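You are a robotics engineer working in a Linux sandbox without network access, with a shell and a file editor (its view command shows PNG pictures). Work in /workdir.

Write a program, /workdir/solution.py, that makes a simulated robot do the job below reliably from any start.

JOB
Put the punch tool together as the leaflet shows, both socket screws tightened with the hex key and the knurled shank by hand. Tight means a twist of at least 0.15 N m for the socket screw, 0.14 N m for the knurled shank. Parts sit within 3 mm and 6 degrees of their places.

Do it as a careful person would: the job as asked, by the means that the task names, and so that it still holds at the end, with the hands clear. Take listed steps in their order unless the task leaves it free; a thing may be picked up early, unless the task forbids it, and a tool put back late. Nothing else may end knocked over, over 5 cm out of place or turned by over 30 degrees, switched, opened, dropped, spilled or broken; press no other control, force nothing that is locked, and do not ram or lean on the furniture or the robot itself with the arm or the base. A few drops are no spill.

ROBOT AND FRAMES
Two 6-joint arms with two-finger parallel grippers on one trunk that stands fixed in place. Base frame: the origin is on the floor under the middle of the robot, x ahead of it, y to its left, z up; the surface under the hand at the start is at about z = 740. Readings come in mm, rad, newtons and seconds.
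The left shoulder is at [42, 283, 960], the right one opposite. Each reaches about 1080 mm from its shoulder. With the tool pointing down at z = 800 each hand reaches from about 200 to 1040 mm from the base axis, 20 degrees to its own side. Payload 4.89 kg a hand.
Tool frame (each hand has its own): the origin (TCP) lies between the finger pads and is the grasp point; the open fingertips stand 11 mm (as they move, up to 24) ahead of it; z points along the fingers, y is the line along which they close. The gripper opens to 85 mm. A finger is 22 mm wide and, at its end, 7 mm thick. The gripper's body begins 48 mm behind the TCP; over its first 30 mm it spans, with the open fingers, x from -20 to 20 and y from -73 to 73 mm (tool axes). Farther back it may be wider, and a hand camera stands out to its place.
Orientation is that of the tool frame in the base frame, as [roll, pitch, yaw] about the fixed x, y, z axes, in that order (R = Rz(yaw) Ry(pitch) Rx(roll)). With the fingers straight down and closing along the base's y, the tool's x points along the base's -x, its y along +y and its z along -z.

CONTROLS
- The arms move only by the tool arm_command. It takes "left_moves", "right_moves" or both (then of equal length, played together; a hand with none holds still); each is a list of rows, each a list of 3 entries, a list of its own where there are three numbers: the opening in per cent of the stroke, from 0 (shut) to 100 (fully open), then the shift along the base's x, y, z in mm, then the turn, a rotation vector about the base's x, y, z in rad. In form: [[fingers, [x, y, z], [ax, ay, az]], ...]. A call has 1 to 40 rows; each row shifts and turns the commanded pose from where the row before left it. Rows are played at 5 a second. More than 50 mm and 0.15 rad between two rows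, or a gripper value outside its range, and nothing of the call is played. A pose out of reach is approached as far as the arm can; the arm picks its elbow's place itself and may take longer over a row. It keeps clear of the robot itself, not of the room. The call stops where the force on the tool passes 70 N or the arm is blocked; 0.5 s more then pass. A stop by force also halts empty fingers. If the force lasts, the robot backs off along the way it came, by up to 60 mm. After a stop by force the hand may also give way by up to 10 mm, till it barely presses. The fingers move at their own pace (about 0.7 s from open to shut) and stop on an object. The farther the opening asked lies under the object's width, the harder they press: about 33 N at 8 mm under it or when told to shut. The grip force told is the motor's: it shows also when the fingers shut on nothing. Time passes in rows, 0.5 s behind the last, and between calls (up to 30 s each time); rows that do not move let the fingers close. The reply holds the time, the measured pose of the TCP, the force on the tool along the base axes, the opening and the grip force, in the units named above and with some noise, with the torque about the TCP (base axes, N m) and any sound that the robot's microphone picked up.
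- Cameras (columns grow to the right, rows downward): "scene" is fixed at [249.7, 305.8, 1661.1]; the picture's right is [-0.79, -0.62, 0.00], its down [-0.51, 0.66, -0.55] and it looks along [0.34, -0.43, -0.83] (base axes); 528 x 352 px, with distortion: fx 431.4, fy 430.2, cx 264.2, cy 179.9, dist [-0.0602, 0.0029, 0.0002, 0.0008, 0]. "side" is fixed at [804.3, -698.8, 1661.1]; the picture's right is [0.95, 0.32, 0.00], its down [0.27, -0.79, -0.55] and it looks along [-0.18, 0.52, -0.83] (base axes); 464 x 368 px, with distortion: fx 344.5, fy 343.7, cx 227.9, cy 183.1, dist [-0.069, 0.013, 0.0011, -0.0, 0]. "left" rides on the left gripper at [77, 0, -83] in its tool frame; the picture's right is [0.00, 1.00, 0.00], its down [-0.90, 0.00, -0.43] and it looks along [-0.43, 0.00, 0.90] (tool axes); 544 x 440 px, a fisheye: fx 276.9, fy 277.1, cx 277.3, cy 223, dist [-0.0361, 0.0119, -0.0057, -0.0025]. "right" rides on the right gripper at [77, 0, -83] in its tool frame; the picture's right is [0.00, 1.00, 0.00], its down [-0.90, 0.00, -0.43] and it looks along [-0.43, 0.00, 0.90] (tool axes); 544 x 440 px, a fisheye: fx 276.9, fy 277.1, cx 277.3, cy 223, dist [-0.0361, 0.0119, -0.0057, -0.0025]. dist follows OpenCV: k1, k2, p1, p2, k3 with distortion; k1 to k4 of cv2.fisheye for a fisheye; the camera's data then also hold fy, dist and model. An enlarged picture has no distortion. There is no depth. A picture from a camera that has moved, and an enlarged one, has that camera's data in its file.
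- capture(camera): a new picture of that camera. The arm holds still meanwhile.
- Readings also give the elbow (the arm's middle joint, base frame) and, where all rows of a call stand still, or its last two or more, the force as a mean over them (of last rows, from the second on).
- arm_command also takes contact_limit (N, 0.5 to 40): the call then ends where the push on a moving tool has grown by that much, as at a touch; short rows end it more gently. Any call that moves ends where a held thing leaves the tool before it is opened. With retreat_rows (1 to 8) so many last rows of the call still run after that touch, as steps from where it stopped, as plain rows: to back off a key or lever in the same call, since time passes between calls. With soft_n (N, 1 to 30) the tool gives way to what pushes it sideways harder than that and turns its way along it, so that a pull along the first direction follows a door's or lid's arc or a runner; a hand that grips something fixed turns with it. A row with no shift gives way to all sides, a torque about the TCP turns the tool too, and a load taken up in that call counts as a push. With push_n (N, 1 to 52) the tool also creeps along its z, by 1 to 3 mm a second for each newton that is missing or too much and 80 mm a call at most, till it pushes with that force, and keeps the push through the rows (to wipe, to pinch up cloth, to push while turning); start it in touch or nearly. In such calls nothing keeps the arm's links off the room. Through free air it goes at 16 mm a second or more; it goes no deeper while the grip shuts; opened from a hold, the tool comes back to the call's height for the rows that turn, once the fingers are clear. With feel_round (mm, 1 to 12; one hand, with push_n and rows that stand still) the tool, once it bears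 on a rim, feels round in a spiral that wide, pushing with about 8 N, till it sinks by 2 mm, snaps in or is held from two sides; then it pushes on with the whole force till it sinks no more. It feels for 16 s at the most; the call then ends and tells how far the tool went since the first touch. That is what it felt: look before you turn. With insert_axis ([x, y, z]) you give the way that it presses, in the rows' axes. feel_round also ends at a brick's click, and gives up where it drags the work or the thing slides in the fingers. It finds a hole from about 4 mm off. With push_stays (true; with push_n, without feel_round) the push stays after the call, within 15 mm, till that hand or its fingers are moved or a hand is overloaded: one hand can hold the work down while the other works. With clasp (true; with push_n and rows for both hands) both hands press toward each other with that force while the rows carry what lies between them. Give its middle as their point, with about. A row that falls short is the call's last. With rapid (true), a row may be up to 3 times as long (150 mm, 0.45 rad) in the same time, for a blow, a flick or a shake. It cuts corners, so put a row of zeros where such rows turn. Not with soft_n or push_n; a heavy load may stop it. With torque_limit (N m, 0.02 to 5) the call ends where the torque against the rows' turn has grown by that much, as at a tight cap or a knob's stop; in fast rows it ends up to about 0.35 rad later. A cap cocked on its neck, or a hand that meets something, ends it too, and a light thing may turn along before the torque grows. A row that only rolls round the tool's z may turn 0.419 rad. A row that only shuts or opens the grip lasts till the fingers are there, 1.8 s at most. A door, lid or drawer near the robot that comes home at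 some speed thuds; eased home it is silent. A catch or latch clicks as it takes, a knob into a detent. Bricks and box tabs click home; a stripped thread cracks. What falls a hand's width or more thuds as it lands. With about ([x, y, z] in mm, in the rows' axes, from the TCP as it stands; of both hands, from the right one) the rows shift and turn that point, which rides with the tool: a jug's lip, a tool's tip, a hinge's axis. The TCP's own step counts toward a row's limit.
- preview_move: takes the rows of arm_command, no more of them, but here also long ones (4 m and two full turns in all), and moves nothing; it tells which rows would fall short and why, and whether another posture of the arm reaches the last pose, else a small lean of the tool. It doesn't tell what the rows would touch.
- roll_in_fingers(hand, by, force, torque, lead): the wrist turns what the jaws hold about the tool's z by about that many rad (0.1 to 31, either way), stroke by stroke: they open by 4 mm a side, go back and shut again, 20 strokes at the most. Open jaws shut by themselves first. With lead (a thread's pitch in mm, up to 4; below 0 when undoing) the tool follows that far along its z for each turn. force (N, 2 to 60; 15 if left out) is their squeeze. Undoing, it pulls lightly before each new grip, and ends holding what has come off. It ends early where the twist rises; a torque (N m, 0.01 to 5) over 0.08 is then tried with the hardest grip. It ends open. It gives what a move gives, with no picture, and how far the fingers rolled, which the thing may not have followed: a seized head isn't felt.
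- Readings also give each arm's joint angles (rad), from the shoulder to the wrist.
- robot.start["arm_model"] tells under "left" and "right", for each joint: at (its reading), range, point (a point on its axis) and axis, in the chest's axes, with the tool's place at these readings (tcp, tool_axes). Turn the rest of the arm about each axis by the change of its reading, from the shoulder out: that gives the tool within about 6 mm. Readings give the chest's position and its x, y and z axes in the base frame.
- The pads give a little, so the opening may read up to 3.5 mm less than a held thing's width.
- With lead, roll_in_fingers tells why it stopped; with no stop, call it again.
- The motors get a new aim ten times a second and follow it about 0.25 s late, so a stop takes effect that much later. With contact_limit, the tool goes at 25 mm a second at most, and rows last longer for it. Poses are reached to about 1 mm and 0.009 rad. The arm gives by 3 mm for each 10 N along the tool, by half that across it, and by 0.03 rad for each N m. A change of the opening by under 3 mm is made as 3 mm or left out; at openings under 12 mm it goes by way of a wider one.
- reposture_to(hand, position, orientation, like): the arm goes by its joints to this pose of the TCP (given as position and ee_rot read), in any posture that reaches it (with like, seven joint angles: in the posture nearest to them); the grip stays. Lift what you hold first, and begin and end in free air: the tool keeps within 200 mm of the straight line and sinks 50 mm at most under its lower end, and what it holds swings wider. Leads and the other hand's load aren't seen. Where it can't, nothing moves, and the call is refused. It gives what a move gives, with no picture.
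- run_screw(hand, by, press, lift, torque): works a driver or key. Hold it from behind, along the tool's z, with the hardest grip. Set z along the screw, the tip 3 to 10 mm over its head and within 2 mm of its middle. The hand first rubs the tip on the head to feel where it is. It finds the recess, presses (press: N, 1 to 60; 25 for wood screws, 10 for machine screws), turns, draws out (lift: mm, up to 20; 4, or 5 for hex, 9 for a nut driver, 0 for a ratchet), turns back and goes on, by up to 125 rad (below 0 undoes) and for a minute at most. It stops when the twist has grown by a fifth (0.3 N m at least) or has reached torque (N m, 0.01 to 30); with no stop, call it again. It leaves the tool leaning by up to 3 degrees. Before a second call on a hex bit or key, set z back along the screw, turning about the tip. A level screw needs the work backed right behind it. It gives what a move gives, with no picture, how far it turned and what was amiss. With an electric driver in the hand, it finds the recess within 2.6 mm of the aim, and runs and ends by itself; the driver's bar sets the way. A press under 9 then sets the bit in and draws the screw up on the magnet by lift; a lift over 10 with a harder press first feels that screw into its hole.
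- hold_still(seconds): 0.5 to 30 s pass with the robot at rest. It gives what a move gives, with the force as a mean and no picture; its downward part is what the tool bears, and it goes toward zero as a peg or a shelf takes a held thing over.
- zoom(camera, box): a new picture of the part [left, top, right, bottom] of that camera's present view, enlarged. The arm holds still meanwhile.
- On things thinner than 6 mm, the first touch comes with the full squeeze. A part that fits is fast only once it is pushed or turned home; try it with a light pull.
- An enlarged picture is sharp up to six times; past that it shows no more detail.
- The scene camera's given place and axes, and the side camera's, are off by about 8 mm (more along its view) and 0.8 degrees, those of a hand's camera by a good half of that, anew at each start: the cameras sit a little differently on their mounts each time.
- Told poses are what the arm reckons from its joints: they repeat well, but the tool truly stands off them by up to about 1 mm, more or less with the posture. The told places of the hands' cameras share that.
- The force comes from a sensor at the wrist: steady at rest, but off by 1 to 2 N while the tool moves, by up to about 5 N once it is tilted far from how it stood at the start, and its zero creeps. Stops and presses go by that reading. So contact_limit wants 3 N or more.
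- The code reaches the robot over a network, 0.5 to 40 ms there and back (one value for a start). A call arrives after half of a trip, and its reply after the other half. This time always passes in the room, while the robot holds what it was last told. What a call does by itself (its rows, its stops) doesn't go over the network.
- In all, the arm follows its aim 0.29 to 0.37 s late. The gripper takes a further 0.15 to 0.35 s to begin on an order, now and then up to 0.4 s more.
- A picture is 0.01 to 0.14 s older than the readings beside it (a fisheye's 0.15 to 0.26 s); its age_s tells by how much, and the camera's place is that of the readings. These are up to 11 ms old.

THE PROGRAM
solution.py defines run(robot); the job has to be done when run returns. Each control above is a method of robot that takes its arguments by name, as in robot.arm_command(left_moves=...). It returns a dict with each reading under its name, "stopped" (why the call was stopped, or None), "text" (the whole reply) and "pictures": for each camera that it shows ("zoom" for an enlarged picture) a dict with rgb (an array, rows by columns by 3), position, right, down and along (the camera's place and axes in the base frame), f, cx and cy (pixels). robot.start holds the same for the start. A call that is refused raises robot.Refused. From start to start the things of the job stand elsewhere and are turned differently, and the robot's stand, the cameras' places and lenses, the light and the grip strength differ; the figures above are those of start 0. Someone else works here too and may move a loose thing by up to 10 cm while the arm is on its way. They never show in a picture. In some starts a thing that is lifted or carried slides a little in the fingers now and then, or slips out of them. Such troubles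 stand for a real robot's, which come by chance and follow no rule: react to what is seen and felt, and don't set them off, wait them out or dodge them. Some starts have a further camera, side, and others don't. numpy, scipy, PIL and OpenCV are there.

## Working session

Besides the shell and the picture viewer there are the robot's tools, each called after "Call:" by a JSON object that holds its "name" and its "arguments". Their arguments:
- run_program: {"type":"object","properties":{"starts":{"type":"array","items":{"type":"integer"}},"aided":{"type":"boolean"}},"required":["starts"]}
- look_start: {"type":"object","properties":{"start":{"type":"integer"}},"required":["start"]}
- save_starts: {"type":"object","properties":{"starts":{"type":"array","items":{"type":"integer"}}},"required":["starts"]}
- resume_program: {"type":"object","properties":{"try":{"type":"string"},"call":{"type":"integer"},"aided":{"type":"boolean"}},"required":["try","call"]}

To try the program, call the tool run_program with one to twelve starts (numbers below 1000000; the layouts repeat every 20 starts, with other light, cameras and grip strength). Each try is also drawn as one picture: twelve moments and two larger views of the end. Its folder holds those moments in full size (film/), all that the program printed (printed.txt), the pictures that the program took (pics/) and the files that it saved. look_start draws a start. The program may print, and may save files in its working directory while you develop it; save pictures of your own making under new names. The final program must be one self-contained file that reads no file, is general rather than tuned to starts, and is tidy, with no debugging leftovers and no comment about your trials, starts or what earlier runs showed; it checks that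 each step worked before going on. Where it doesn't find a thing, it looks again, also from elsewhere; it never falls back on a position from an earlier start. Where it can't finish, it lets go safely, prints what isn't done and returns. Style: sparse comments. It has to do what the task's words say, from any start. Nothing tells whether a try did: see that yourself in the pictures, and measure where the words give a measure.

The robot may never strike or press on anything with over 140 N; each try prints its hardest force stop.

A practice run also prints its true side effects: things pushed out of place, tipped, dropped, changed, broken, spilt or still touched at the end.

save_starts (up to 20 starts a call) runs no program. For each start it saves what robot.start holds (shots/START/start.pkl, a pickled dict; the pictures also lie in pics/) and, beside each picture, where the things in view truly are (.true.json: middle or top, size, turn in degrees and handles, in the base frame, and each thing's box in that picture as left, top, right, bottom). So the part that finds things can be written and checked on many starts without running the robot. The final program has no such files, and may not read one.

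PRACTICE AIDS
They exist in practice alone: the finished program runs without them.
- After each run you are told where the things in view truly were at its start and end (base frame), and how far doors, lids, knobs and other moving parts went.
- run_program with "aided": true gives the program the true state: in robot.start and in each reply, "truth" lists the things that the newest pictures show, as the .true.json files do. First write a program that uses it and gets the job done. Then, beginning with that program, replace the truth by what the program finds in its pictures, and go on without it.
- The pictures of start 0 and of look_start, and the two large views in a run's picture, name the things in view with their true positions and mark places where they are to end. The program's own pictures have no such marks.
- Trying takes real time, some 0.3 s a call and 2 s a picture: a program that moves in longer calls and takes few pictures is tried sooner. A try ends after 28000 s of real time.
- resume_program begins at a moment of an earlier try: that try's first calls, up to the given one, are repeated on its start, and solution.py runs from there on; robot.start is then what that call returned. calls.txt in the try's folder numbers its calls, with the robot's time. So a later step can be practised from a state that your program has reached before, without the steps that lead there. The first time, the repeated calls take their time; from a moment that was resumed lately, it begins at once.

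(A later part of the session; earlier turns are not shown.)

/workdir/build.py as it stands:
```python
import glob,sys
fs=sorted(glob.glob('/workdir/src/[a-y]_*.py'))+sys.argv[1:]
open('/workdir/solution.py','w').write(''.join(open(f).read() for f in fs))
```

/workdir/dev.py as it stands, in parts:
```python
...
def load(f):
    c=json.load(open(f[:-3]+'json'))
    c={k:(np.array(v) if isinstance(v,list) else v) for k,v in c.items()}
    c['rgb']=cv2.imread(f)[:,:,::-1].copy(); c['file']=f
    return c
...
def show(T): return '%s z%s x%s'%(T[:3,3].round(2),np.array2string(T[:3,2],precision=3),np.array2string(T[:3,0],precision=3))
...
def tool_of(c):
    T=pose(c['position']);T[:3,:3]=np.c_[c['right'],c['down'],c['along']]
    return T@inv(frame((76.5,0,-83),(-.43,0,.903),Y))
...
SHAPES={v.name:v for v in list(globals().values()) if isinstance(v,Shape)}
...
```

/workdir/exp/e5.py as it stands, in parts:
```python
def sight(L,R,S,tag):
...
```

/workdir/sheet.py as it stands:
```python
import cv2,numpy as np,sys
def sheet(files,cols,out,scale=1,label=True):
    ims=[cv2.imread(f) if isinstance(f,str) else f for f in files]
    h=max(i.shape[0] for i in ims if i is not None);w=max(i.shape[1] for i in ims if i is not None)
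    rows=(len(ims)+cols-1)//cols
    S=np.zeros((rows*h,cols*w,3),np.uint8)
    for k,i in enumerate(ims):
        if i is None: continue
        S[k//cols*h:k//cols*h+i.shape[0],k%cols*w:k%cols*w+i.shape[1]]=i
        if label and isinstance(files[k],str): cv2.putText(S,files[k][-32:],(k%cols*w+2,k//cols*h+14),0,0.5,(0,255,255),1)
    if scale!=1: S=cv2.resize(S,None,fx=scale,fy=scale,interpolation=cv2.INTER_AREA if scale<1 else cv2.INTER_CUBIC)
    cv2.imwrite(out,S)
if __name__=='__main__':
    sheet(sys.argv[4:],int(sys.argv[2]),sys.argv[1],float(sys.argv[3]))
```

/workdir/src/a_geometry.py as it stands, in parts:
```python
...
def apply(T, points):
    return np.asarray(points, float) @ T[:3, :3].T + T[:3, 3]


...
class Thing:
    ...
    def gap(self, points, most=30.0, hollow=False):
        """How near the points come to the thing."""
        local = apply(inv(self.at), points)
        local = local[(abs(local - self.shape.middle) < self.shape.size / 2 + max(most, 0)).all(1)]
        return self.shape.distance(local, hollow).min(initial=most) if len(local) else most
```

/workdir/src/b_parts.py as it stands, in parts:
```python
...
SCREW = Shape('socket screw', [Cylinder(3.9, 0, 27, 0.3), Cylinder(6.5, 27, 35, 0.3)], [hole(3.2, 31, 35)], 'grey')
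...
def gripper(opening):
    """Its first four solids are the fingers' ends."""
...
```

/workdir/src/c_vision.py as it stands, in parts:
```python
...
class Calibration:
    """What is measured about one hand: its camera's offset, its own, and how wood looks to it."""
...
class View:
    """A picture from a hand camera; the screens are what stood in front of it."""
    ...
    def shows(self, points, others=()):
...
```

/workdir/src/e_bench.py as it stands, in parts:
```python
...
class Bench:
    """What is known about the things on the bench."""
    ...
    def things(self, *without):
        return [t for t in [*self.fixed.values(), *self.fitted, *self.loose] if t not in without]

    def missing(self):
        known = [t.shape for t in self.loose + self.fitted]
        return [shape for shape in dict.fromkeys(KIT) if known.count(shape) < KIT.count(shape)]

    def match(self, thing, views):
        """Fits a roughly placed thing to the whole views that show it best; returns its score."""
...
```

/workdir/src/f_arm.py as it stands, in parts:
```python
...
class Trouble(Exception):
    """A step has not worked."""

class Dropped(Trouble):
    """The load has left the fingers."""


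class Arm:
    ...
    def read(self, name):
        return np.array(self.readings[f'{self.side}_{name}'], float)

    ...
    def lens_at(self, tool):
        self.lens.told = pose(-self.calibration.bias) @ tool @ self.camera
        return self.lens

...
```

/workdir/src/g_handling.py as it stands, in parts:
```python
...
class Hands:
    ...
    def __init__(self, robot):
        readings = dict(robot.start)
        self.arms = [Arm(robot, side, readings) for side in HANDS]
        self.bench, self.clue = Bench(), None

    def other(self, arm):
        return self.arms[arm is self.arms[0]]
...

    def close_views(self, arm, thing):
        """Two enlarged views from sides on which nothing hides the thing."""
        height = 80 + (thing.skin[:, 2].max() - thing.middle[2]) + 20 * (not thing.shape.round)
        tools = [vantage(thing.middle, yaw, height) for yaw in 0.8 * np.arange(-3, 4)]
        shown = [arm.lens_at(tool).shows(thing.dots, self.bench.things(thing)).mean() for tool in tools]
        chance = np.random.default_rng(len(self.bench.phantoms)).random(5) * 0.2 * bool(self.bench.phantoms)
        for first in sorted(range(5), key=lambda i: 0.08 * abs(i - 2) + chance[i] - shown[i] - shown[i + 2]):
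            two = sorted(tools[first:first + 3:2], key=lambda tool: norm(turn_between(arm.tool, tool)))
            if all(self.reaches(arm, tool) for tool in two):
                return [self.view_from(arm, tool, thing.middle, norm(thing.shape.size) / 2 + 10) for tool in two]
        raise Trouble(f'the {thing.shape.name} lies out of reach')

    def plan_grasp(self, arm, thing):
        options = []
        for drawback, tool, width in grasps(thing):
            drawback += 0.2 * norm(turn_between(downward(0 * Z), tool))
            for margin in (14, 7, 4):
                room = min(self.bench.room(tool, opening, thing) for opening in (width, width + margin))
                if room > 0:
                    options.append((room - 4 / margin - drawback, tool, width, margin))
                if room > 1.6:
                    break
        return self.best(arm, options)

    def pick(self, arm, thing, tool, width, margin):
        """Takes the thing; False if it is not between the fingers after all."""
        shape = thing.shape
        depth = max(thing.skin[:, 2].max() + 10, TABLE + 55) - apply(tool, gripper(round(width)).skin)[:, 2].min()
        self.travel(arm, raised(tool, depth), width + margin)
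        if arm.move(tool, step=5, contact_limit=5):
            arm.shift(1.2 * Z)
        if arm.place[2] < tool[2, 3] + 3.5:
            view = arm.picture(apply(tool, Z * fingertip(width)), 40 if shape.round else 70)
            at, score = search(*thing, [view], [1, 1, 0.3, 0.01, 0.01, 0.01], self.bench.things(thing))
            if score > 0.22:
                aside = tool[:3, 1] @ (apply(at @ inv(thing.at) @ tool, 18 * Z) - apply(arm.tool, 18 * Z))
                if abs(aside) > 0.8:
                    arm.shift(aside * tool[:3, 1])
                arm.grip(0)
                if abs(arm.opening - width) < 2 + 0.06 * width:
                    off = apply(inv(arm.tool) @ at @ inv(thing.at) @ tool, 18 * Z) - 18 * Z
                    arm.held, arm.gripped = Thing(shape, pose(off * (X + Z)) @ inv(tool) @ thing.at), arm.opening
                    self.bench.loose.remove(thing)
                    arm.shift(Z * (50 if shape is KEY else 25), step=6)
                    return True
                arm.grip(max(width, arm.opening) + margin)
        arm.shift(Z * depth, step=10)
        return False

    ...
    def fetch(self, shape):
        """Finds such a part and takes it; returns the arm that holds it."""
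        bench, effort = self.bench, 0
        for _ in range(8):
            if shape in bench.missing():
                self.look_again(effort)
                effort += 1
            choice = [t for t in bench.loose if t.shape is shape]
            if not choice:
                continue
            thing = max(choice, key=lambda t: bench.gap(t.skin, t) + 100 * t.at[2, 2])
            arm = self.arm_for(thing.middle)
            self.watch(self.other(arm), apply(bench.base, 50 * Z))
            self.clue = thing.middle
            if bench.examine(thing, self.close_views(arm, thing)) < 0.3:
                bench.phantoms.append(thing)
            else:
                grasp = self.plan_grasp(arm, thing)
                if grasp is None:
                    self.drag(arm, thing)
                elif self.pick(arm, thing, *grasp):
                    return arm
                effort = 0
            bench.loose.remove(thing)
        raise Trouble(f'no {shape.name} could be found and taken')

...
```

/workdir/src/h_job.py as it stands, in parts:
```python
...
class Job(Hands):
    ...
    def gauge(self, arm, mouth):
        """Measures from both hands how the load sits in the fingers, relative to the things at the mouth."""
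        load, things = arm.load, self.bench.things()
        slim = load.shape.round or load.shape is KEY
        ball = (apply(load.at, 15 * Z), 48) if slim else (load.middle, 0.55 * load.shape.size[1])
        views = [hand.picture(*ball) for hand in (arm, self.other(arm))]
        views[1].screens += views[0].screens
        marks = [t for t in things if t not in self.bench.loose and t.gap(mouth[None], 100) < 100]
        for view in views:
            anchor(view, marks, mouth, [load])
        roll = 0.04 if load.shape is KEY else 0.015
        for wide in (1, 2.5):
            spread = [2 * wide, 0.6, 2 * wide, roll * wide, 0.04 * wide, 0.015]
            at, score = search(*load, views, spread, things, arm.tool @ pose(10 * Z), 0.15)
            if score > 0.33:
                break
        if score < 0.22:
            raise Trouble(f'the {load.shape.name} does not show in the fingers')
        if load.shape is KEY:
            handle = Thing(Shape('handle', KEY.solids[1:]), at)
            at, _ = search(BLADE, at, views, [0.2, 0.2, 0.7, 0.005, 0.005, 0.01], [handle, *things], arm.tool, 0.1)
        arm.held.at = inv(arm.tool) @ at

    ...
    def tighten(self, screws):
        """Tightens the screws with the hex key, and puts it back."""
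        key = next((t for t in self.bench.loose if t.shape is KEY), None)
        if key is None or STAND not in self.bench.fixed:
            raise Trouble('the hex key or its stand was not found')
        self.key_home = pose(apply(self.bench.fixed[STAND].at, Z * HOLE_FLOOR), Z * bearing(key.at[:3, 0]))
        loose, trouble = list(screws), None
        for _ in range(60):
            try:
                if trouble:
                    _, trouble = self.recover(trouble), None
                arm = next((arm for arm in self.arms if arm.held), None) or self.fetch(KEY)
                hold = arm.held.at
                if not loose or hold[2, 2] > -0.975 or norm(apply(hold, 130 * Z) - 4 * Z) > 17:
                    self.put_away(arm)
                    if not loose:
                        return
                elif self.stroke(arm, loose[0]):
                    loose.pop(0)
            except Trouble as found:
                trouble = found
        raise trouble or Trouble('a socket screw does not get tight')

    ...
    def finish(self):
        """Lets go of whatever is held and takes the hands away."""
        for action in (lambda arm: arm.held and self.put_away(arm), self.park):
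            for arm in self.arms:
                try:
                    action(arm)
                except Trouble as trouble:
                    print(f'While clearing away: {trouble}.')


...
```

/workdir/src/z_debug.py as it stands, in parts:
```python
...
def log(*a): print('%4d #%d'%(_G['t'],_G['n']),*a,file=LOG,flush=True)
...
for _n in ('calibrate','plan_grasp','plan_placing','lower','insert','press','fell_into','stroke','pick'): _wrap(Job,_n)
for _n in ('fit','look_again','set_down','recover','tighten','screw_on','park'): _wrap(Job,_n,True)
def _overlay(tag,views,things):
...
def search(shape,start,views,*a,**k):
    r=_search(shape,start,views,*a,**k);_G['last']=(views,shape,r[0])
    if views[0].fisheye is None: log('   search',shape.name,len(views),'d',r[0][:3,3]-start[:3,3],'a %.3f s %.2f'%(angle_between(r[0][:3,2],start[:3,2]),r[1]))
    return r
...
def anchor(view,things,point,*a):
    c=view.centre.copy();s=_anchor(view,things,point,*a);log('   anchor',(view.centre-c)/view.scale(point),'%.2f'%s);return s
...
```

```bash
cd /workdir && python3 sheet.py /tmp/s.png 2 0.8 runs/020_start26/pics/201_zoom.png runs/020_start26/pics/205_zoom.png; ls runs/020_start26/pics | head -60 | tr '\n' ' '; grep ' #20[3-6] ' runs/020_start26/log.txt | cut -c1-200
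```

```text
000_left.json 000_left.png 000_right.json 000_right.png 000_scene.json 000_scene.png 000_side.json 000_side.png 002_left.json 002_left.png 004_right.json 004_right.png 008_zoom.json 008_zoom.png 011_zoom.json 011_zoom.png 013_zoom.json 013_zoom.png 016_zoom.json 016_zoom.png 020_zoom.json 020_zoom.png 023_zoom.json 023_zoom.png 025_zoom.json 025_zoom.png 028_zoom.json 028_zoom.png 030_right.json 030_right.png 033_right.json 033_right.png 036_right.json 036_right.png 038_right.json 038_right.png 041_right.json 041_right.png 043_right.json 043_right.png 046_left.json 046_left.png 048_left.json 048_left.png 051_left.json 051_left.png 053_left.json 053_left.png 056_left.json 056_left.png 058_left.json 058_left.png 062_zoom.json 062_zoom.png 065_zoom.json 065_zoom.png 070_zoom.json 070_zoom.png 075_zoom.json 075_zoom.png  409 #203     . l arm_ 10  [675.  -57.6 821.8] F [ 1.2 -1.2  0.7] Tz 0.09 op 26.8 
 412 #204     . l arm_ 11 {'contact_limit': 5} [675.4 -57.9 768.7] F [ 0.9 -1.1  1.1] Tz 0.08 op 26.8 
 412 #205    search socket screw 1 d [0. 0. 0.] a 0.000 s 0.00
 414 #206     . l arm_ 6  [675.1 -57.3 821.6] F [ 1.3 -1.4  0.6] Tz 0.08 op 26.8 
 414 #206 pick left <socket screw [701.2 -35.5 742.4] z[-0.757 -0.634  0.159]> [675.2 -57.2 768.8] z[ 0.362  0.303 -0.882] 13 14 = False
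 414 #206 >look_again 0
```

View /tmp/s.png

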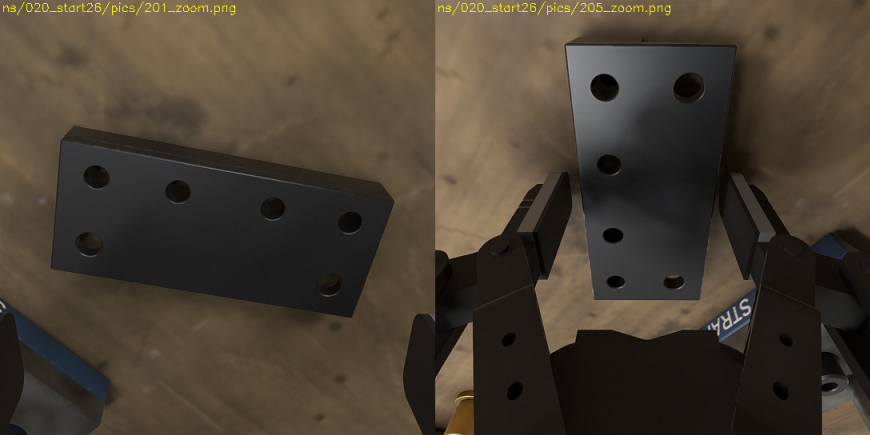

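```bash
cd /workdir && cat >> dev.py <<'EOF'
def pic_of(run,n):
    """file of the picture taken by call n"""
    calls=[l.split() for l in open(f'/workdir/runs/{run}/calls.txt')]
    k=[int(c[0]) for c in calls if c[-1] in ('zoom','capture')].index(n)
    fs=sorted([f for f in glob.glob(f'/workdir/runs/{run}/pics/*.png') if '/000_' not in f],key=lambda f:int(f.split('/')[-1].split('_')[0]))
    return fs[k]
def bench_at(run,n):
    f=[f for f in sorted(glob.glob(f'/workdir/runs/{run}/bench*.pkl')) if int(f[-8:-4])<=n][-1]
    d=pickle.load(open(f,'rb'));b=Bench();b.top=d['top']
    b.fixed={SHAPES[n]:Thing(SHAPES[n],T) for n,T in d['fixed']};b.loose=[Thing(SHAPES[n],T) for n,T in d['loose']];b.fitted=[Thing(SHAPES[n],T) for n,T in d['fitted']]
    cs={}
    for h,v in d['cal'].items(): cs[h]=Calibration();vars(cs[h]).update(v)
    return b,cs
EOF
cat > t14.py <<'EOF'
from dev import *
f=pic_of('020_start26',205);print(f)
b,cs=bench_at('020_start26',215)
c=load(f);tool=tool_of(c);v=View(c,cs['left'],[Thing(gripper(27),tool)])
th=[t for t in b.loose if t.shape is SCREW][0]
print(v.eye,show(tool))
print('gripper only',v.shows(th.dots).mean())
for t in b.things(th):
    m=v.shows(th.dots,[t]).mean()
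    if m<.9: print(t.shape.name,m)
sheet([f],1,'/tmp/s.png',.8)
EOF
python3 t14.py
```

```text
/workdir/runs/020_start26/pics/240_zoom.png
[ 593.95 -128.96  808.39] [675.17 -60.73 768.56] z[ 0.361  0.306 -0.881] x[-0.679 -0.562 -0.473]
gripper only 1.0
base 0.782608695652174
dowel pin 0.2608695652173913
stripper plate 0.0
```

View /tmp/s.png

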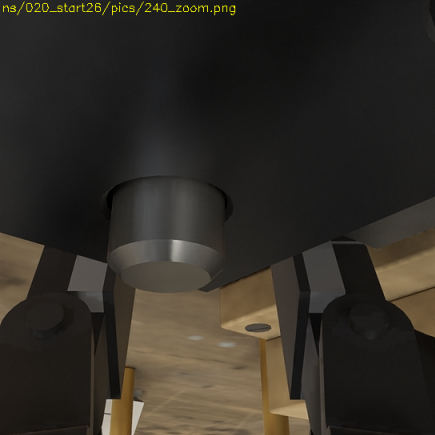

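```bash
cd /workdir && python3 - <<'EOF'
p='src/g_handling.py';s=open(p).read()
s=s.replace("""                if room > 0:
                    options.append((room - 4 / margin - drawback, tool, width, margin))
""","""                if room > 0:
                    merit = room + self.sight(arm, tool, thing) + self.whim(1.0)
                    options.append((merit - 4 / margin - drawback, tool, width, margin))
""")
s=s.replace("""        shown = [arm.lens_at(tool).shows(thing.dots, self.bench.things(thing)).mean() for tool in tools]
        chance = np.random.default_rng(len(self.bench.phantoms)).random(5) * 0.2 * bool(self.bench.phantoms)
        for first in sorted(range(5), key=lambda i: 0.08 * abs(i - 2) + chance[i] - shown[i] - shown[i + 2]):
""","""        shown = [self.sight(arm, tool, thing) for tool in tools]
        for first in sorted(range(5), key=lambda i: 0.08 * abs(i - 2) + self.whim(0.3) - shown[i] - shown[i + 2]):
""")
s=s.replace("""    def close_views(self, arm, thing):
""","""    def sight(self, arm, tool, thing):
        \"\"\"The share of the thing that the hand's camera would see from there.\"\"\"
        return arm.lens_at(tool).shows(thing.dots, self.bench.things(thing)).mean()

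    def whim(self, size):
        \"\"\"Varies a choice after misses, so that a failing way is not repeated.\"\"\"
        return size * self.random.random() * min(self.misses, 4) / 2

    def close_views(self, arm, thing):
""")
s=s.replace("""        self.bench, self.clue = Bench(), None
""","""        self.bench, self.clue = Bench(), None
        self.random, self.misses = np.random.default_rng(0), 0
""")
s=s.replace("""            if score > 0.22:
""","""            hidden = self.sight(arm, tool, thing) < 0.4
            if hidden or score > 0.22:
                at = thing.at if hidden else at
""")
s=s.replace("""        for _ in range(8):
            if shape in bench.missing():""","""        for self.misses in range(8):
            if shape in bench.missing():""")
s=s.replace("raise Trouble(f'no {shape.name} could be found and taken')","raise Stuck(f'no {shape.name} could be found and taken')")
open(p,'w').write(s)
p='src/f_arm.py';s=open(p).read()
s=s.replace('''class Dropped(Trouble):''','''class Stuck(Exception):
    """Trying again has not helped."""


class Dropped(Trouble):''')
open(p,'w').write(s)
p='src/h_job.py';s=open(p).read()
s=s.replace("""    except Trouble as trouble:
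        print(f'Stopped""","""    except (Trouble, Stuck) as trouble:
        print(f'Stopped""")
open(p,'w').write(s)
EOF
awk '$2=="#281",$2=="#284"' runs/020_start23/log.txt | sed 's/  */ /g' | cut -c1-150; awk '$2=="#311",$2=="#316"' runs/020_start23/log.txt | sed 's/  */ /g'| cut -c1-190; awk '$2=="#369",$2=="#375"' runs/020_start23/log.txt | sed 's/  */ /g'| cut -c1-190;  python3 sheet.py /tmp/s.png 1 1 runs/020_start23/o0356_gauge_blade.jpg
```

```text
 551 #281 . l arm_ 4 [ 629.9 -118.9 931.2] F [-0.1 -0.3 -0.4] Tz 0.02 op 17.6 
 560 #282 . l arm_ 40 {'push_n': 4} [ 630.5 -117.4 924.2] F [0.5 0.1 3. ] Tz 0.02 op 17.6 
 561 #283 . l arm_ 3 [ 630. -117.7 936.6] F [-0.3 0. -0.7] Tz 0.01 op 17.6 
 561 #283 stroke left <socket screw [ 626.7 -118. 765.9] z[0. 0. 1.]> = False
 567 #284 . l arm_ 24 [ 629. -118.8 939.1] F [ 0.1 -0.6 -0.3] Tz 0.01 op 17.2 
 644 #311 . l arm_ 4 [ 628.5 -119.2 926.1] F [-0.3 -0.4 -0.3] Tz 0.02 op 17.2 
 647 #312 . l arm_ 40 {'push_n': 4} [ 626.9 -120. 919.1] F [-0.1 -0.3 0.1] Tz 0.02 op 17.6 stopped in row 12 (left hand): the torque grew by the amount asked; the commanded pose is now the m
 648 #313 . l arm_ 4 {'push_n': 6} [ 627. -120.2 918.9] F [-0.9 0.2 6.1] Tz 0.05 op 17.2 
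 650 #314 . l arm_ 4 {'push_n': 6} [ 627.4 -119.8 918.9] F [-0.7 1. 4. ] Tz 0.36 op 17.6 
 650 #315 . l arm_ 1 [ 626.9 -119.8 918.9] F [ 0.4 -0.5 4.3] Tz 0.00 op 17.2 
 652 #316 . l arm_ 3 [ 627.2 -119.1 929.8] F [-0.4 0. -0.9] Tz 0.02 op 17.2 
 805 #369 . l arm_ 4 [629.7 -82.6 925.5] F [-0.2 -0.1 -0.5] Tz 0.01 op 17.2 
 808 #370 . l arm_ 40 {'push_n': 4} [628.6 -84.3 918.5] F [-0.7 -0.4 -0.2] Tz 0.03 op 17.2 stopped in row 11 (left hand): the torque grew by the amount asked; the commanded pose is now the m
 809 #371 . l arm_ 4 {'push_n': 6} [629.4 -85.2 918.3] F [-0.9 0.3 5.1] Tz 0.01 op 17.2 
 810 #372 . l arm_ 4 {'push_n': 6} [628.8 -85.2 918. ] F [-0.3 0.6 5.3] Tz 0.10 op 17.2 
 812 #373 . l arm_ 4 {'push_n': 6} [629. -85. 918.] F [-1.6 1.6 5.1] Tz 0.34 op 17.2 
 813 #374 . l arm_ 1 [629.3 -85.2 917.9] F [ 0.5 -0.6 4.8] Tz 0.00 op 17.2 
 814 #375 . l arm_ 3 [628.8 -84.4 929.1] F [-0.5 -0.3 -1.2] Tz 0.01 op 17.2 
```

View /tmp/s.png

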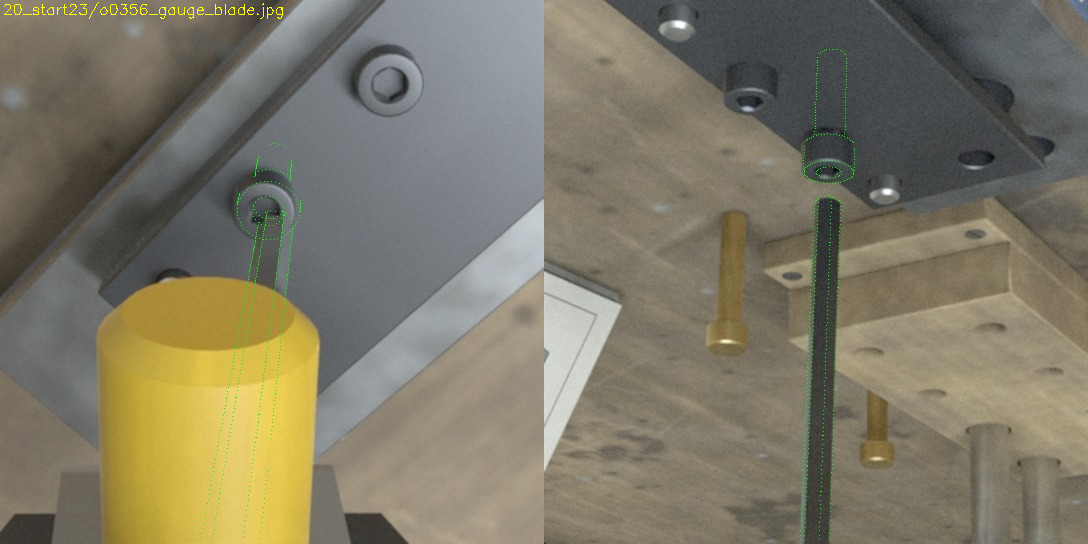

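```bash
cd /workdir && cat > t14.py <<'EOF'
from dev import *
ims=[]
for n in (268,280,304,326,356,368):
    im=cv2.imread(pic_of('020_start23',n-1));o=cv2.imread(f'runs/020_start23/o{n:04d}_gauge_blade.jpg')
    ims.append([cv2.resize(i[165:315,225:325],None,fx=2,fy=2,interpolation=cv2.INTER_CUBIC) for i in ((255*(im/255.)**.6).astype(np.uint8),o)])
sheet([a for a,b in ims]+[b for a,b in ims],6,'/tmp/s.png')
EOF
python3 t14.py
```

```text
(no output)
```

View /tmp/s.png

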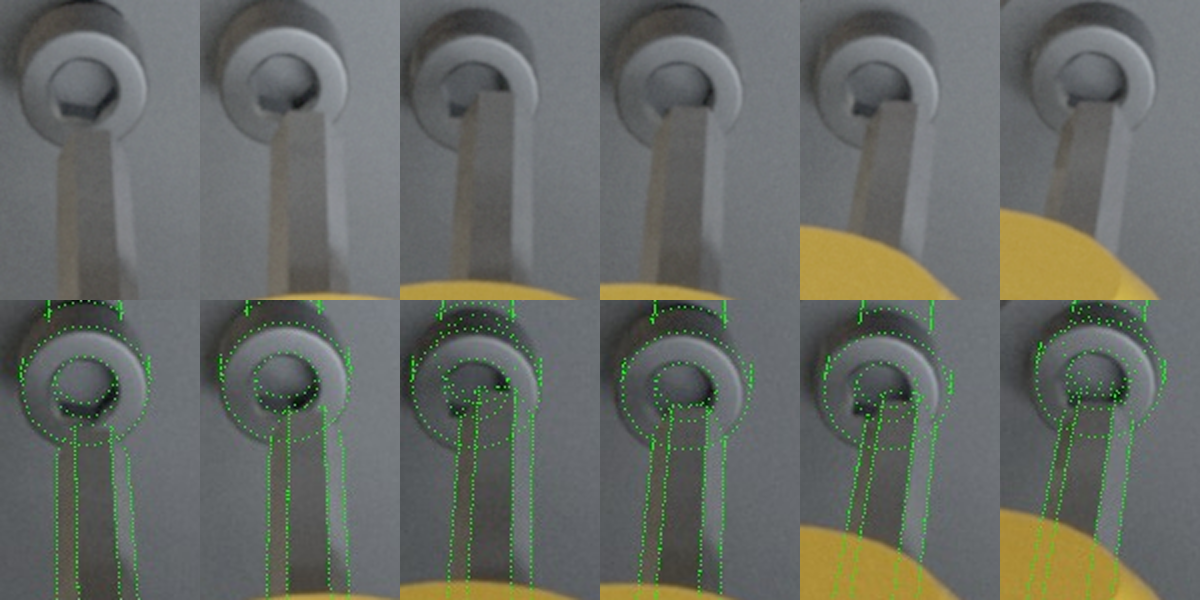

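```bash
cd /workdir && grep -e anchor -e 'gauge <' runs/020_start23/log.txt | sed 's/  */ /g; s/\[ /[/g; s/ \]/]/g; s/^ *[0-9]* #[0-9]* //; s/anchor//; s/ z\[.*//; s/gauge <//' | paste - - - | awk 'NR<13 || NR>24'; python3 -c "
from dev import *
b,cs=bench_at('020_start23',300)
for h in cs: print(h,cs[h].mount.round(4).tolist(),cs[h].bias)"
```

```text
 [1.4 -0.1] 0.60	 [0.1 1.3] 0.55	dowel pin [1.3 -1.9 48.9]
 [0.7 0.] 0.61	 [0.7 1.3] 0.48	dowel pin [-0.6 -1.2 48.3]
 [-0.2 -0.6] 0.53	 [-1.3 0.9] 0.46	die button [-0.5 0.3 40.2]
 [-1.4 -0.6] 0.53	 [-1.4 0.5] 0.44	die button [-1.1 1.8 39.]
 [-0.6 -0.7] 0.50	 [-1.3 0.6] 0.43	die button [-1.1 1. 39.1]
 [1.3 -1.3] 0.51	 [0.1 1.4] 0.42	stripper plate [-2.3 1.6 23.]
 [-0.2 -0.7] 0.52	 [0.7 0.1] 0.41	socket screw [-0.3 -0.4 51.8]
 [-0.1 -0.6] 0.49	 [0.1 0.1] 0.42	socket screw [18.7 -2.1 36.7]
 [0.2 -0.9] 0.48	 [0. 0.1] 0.44	hex key [-3.1 1. 129.3]
 [-0.1 -0.8] 0.45	 [0.1 -0.1] 0.42	hex key [-3. 2. 128.6]
 [0.1 -1.3] 0.45	 [0. -0.7] 0.34	hex key [-4.1 4.1 128.2]
 [0.1 -1.3] 0.44	 [0.6 -0.7] 0.31	hex key [-4.4 5. 127.9]
 [0.9 -1.7] 0.37	 [0.7 -2.1] 0.21	hex key [-10.7 20.1 124.]
 [1.7 0.8] 0.48	 [0.2 0.1] 0.40	hex key [-8.6 20.3 124.9]
 [0.6 0.1] 0.49	 [0. 0.7] 0.48	guide pillar [0.7 -1.4 105.7]
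 [-0.6 -0.1] 0.45	 [0.4 1.3] 0.36	guide pillar [-0.8 0.3 107.4]
 [-0.7 -0.7] 0.42	 [-1.3 1.3] 0.39	die spring [0.2 1. 47.]
 [-0.7 -1.4] 0.45	 [-1.4 0.8] 0.43	die spring [-1.6 1.3 47.6]
 [-0.9 -1.4] 0.47	 [-1.7 1.4] 0.36	guide bush [-0.9 1.1 33.]
 [-0.8 -0.8] 0.49	 [-1.4 0.8] 0.44	guide bush [-1.8 1.2 33.1]
 [0.3 2.4] 0.43	 [-2.1 0.8] 0.35	punch bar [0.3 -1.2 20.8]
 [-0.6 -0.2] 0.37	 [-1.7 0.7] 0.34	punch bar [0.3 0.4 20.1]
 [0.1 -1.3] 0.51	 [1.7 1.] 0.41	round punch [-2.4 -0.1 67.4]
 [0.6 -1.3] 0.50	 [0.9 1.3] 0.41	round punch [-2.4 -1.2 67.]
 [0.6 -1.7] 0.46	 [1.3 1.4] 0.40	round punch [-2.7 -1. 67.4]
 [1.9 -3.6] 0.43	 [-1.7 -0.2] 0.39	head plate [-1.7 -0.6 18.4]
 [-0.8 -0.2] 0.50	 [-1.7 1.3] 0.36	knurled shank [-15.6 1.4 32.9]
left [-2.7836, -7.3619, -2.4082, 0.006, -0.0057, 0.0037] [0.74 0.2  0.26]
right [2.0503, 1.3798, 6.8505, 0.0009, 0.0135, -0.0075] [-0.74 -0.2   0.16]
```

```bash
cd /workdir && python3 - <<'EOF'
p='src/h_job.py';s=open(p).read()
s=s.replace("""        for view in views:
            anchor(view, marks, mouth, [load])
""","""        sinking = [t for t in marks if t.shape is SCREW and t.gap(mouth[None]) < 1]
        for view in views:
            anchor(view, [t for t in marks if t not in sinking], mouth, [load, *sinking])
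""")
s=s.replace("if not loose or hold[2, 2] > -0.975 or norm(apply(hold, 130 * Z) - 4 * Z) > 17:","""askew = hold[2, 2] > -0.975 or hold[0, 3] < -14 or norm(apply(hold, 130 * Z) - 4 * Z) > 17
                if askew or not loose:""")
open(p,'w').write(s)
EOF
cat > digest.py <<'EOF'
import sys,re,glob
# one line per run with the unusual events only
for d in sorted(sum([glob.glob(f'/workdir/runs/{a}*') if '_' not in a else [f'/workdir/runs/{a}'] for a in sys.argv[1:]],[])):
    out=[];lo={};part='';strokes=0
    for l in open(d+'/log.txt'):
        m=re.match(r' *(\d+) #(\d+) (.*)',l)
        if not m: out.append(l.strip()[:120]);continue
        n,t=m[2],re.sub(' +',' ',m[3].strip());w=t.split();k=w[0]
        def note(x): out.append(f'#{n} {part} {x}')
        if k=='>fit': part=w[2] if w[2]!='plate' else w[1];lows=0;entry=float(w[-1])
        elif k=='>tighten': part='key';lows=-9
        elif k=='examine':
            s=float(w[-1]);lo['exam']=min(lo.get('exam',(9,)),(s,part)) if s>=.3 else lo.get('exam',(9,))
            if s<.3: note(f'exam{s}')
        elif k=='search':
            last=float(w[-1]);dd=[abs(float(x)) for x in re.search(r'\[(.*)\]',t)[1].split()];ang=float(w[-3])
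        elif k=='gauge':
            lo['gauge']=min(lo.get('gauge',(9,)),(last,part))
            if max(dd)>4.5 or ang>.06: note(f'slid{max(dd)}/{ang}/s{last}')
        elif k=='pick':
            if w[-1]=='False': note(f'nopick s{last}')
            else: lo['pick']=min(lo.get('pick',(9,)),(last,part))
        elif k=='lower':
            lows+=1
            if lows>1: note(f'lower{lows}:{prev}>{w[-1]}')
            prev=w[-1]
        elif k=='press' and abs(float(w[-1]))>1.3: note('press'+w[-1])
        elif k=='stroke':
            strokes+=1
            if w[-1]=='True': note(f'{strokes}str');strokes=0
        elif k in('>look_again','>set_down','>drag'): note(k[1:]+(w[1] if 'look' in k else ''))
        elif k in('>recover','CRASH') or k=='fell_into': note(t[:90] if k!='fell_into' else 'fell_into'+w[-1])
        elif k=='spotted' and not t.endswith('[]'): note(t[t.index('missing'):])
        elif k=='TEXT' and not re.search('rolled|strokes',t): note(t[:80])
        elif k=='.' and 'stopped' in t and not re.search('torque grew|contact_limit',t): note(t[t.index('stopped'):][:90])
        elif k=='FINAL': out.append(f't{m[1]} '+re.sub(r' z\[.*?\]| base \[.*?\]','',t))
    print(d[-12:].split('_')[1],' '.join(f'{k}{v[0]}{v[-1]}' for k,v in lo.items()),'|','; '.join(out[:40]))
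EOF
python3 digest.py 020_start23; sed -i "s/'screw_on','park')/'screw_on','park','drag')/" src/z_debug.py; python3 build.py src/z_debug.py
```

```text
start23 exam0.42shank pick0.45screw gauge0.43bar | #167 button lower2:11.79>7.66; #228 screw set_down; #316 key 8str; #375 key 9str; t1369 FINAL shank [ -9.2 -0.2 101.7] 0.46 knurl 37/14 cpu 138
```

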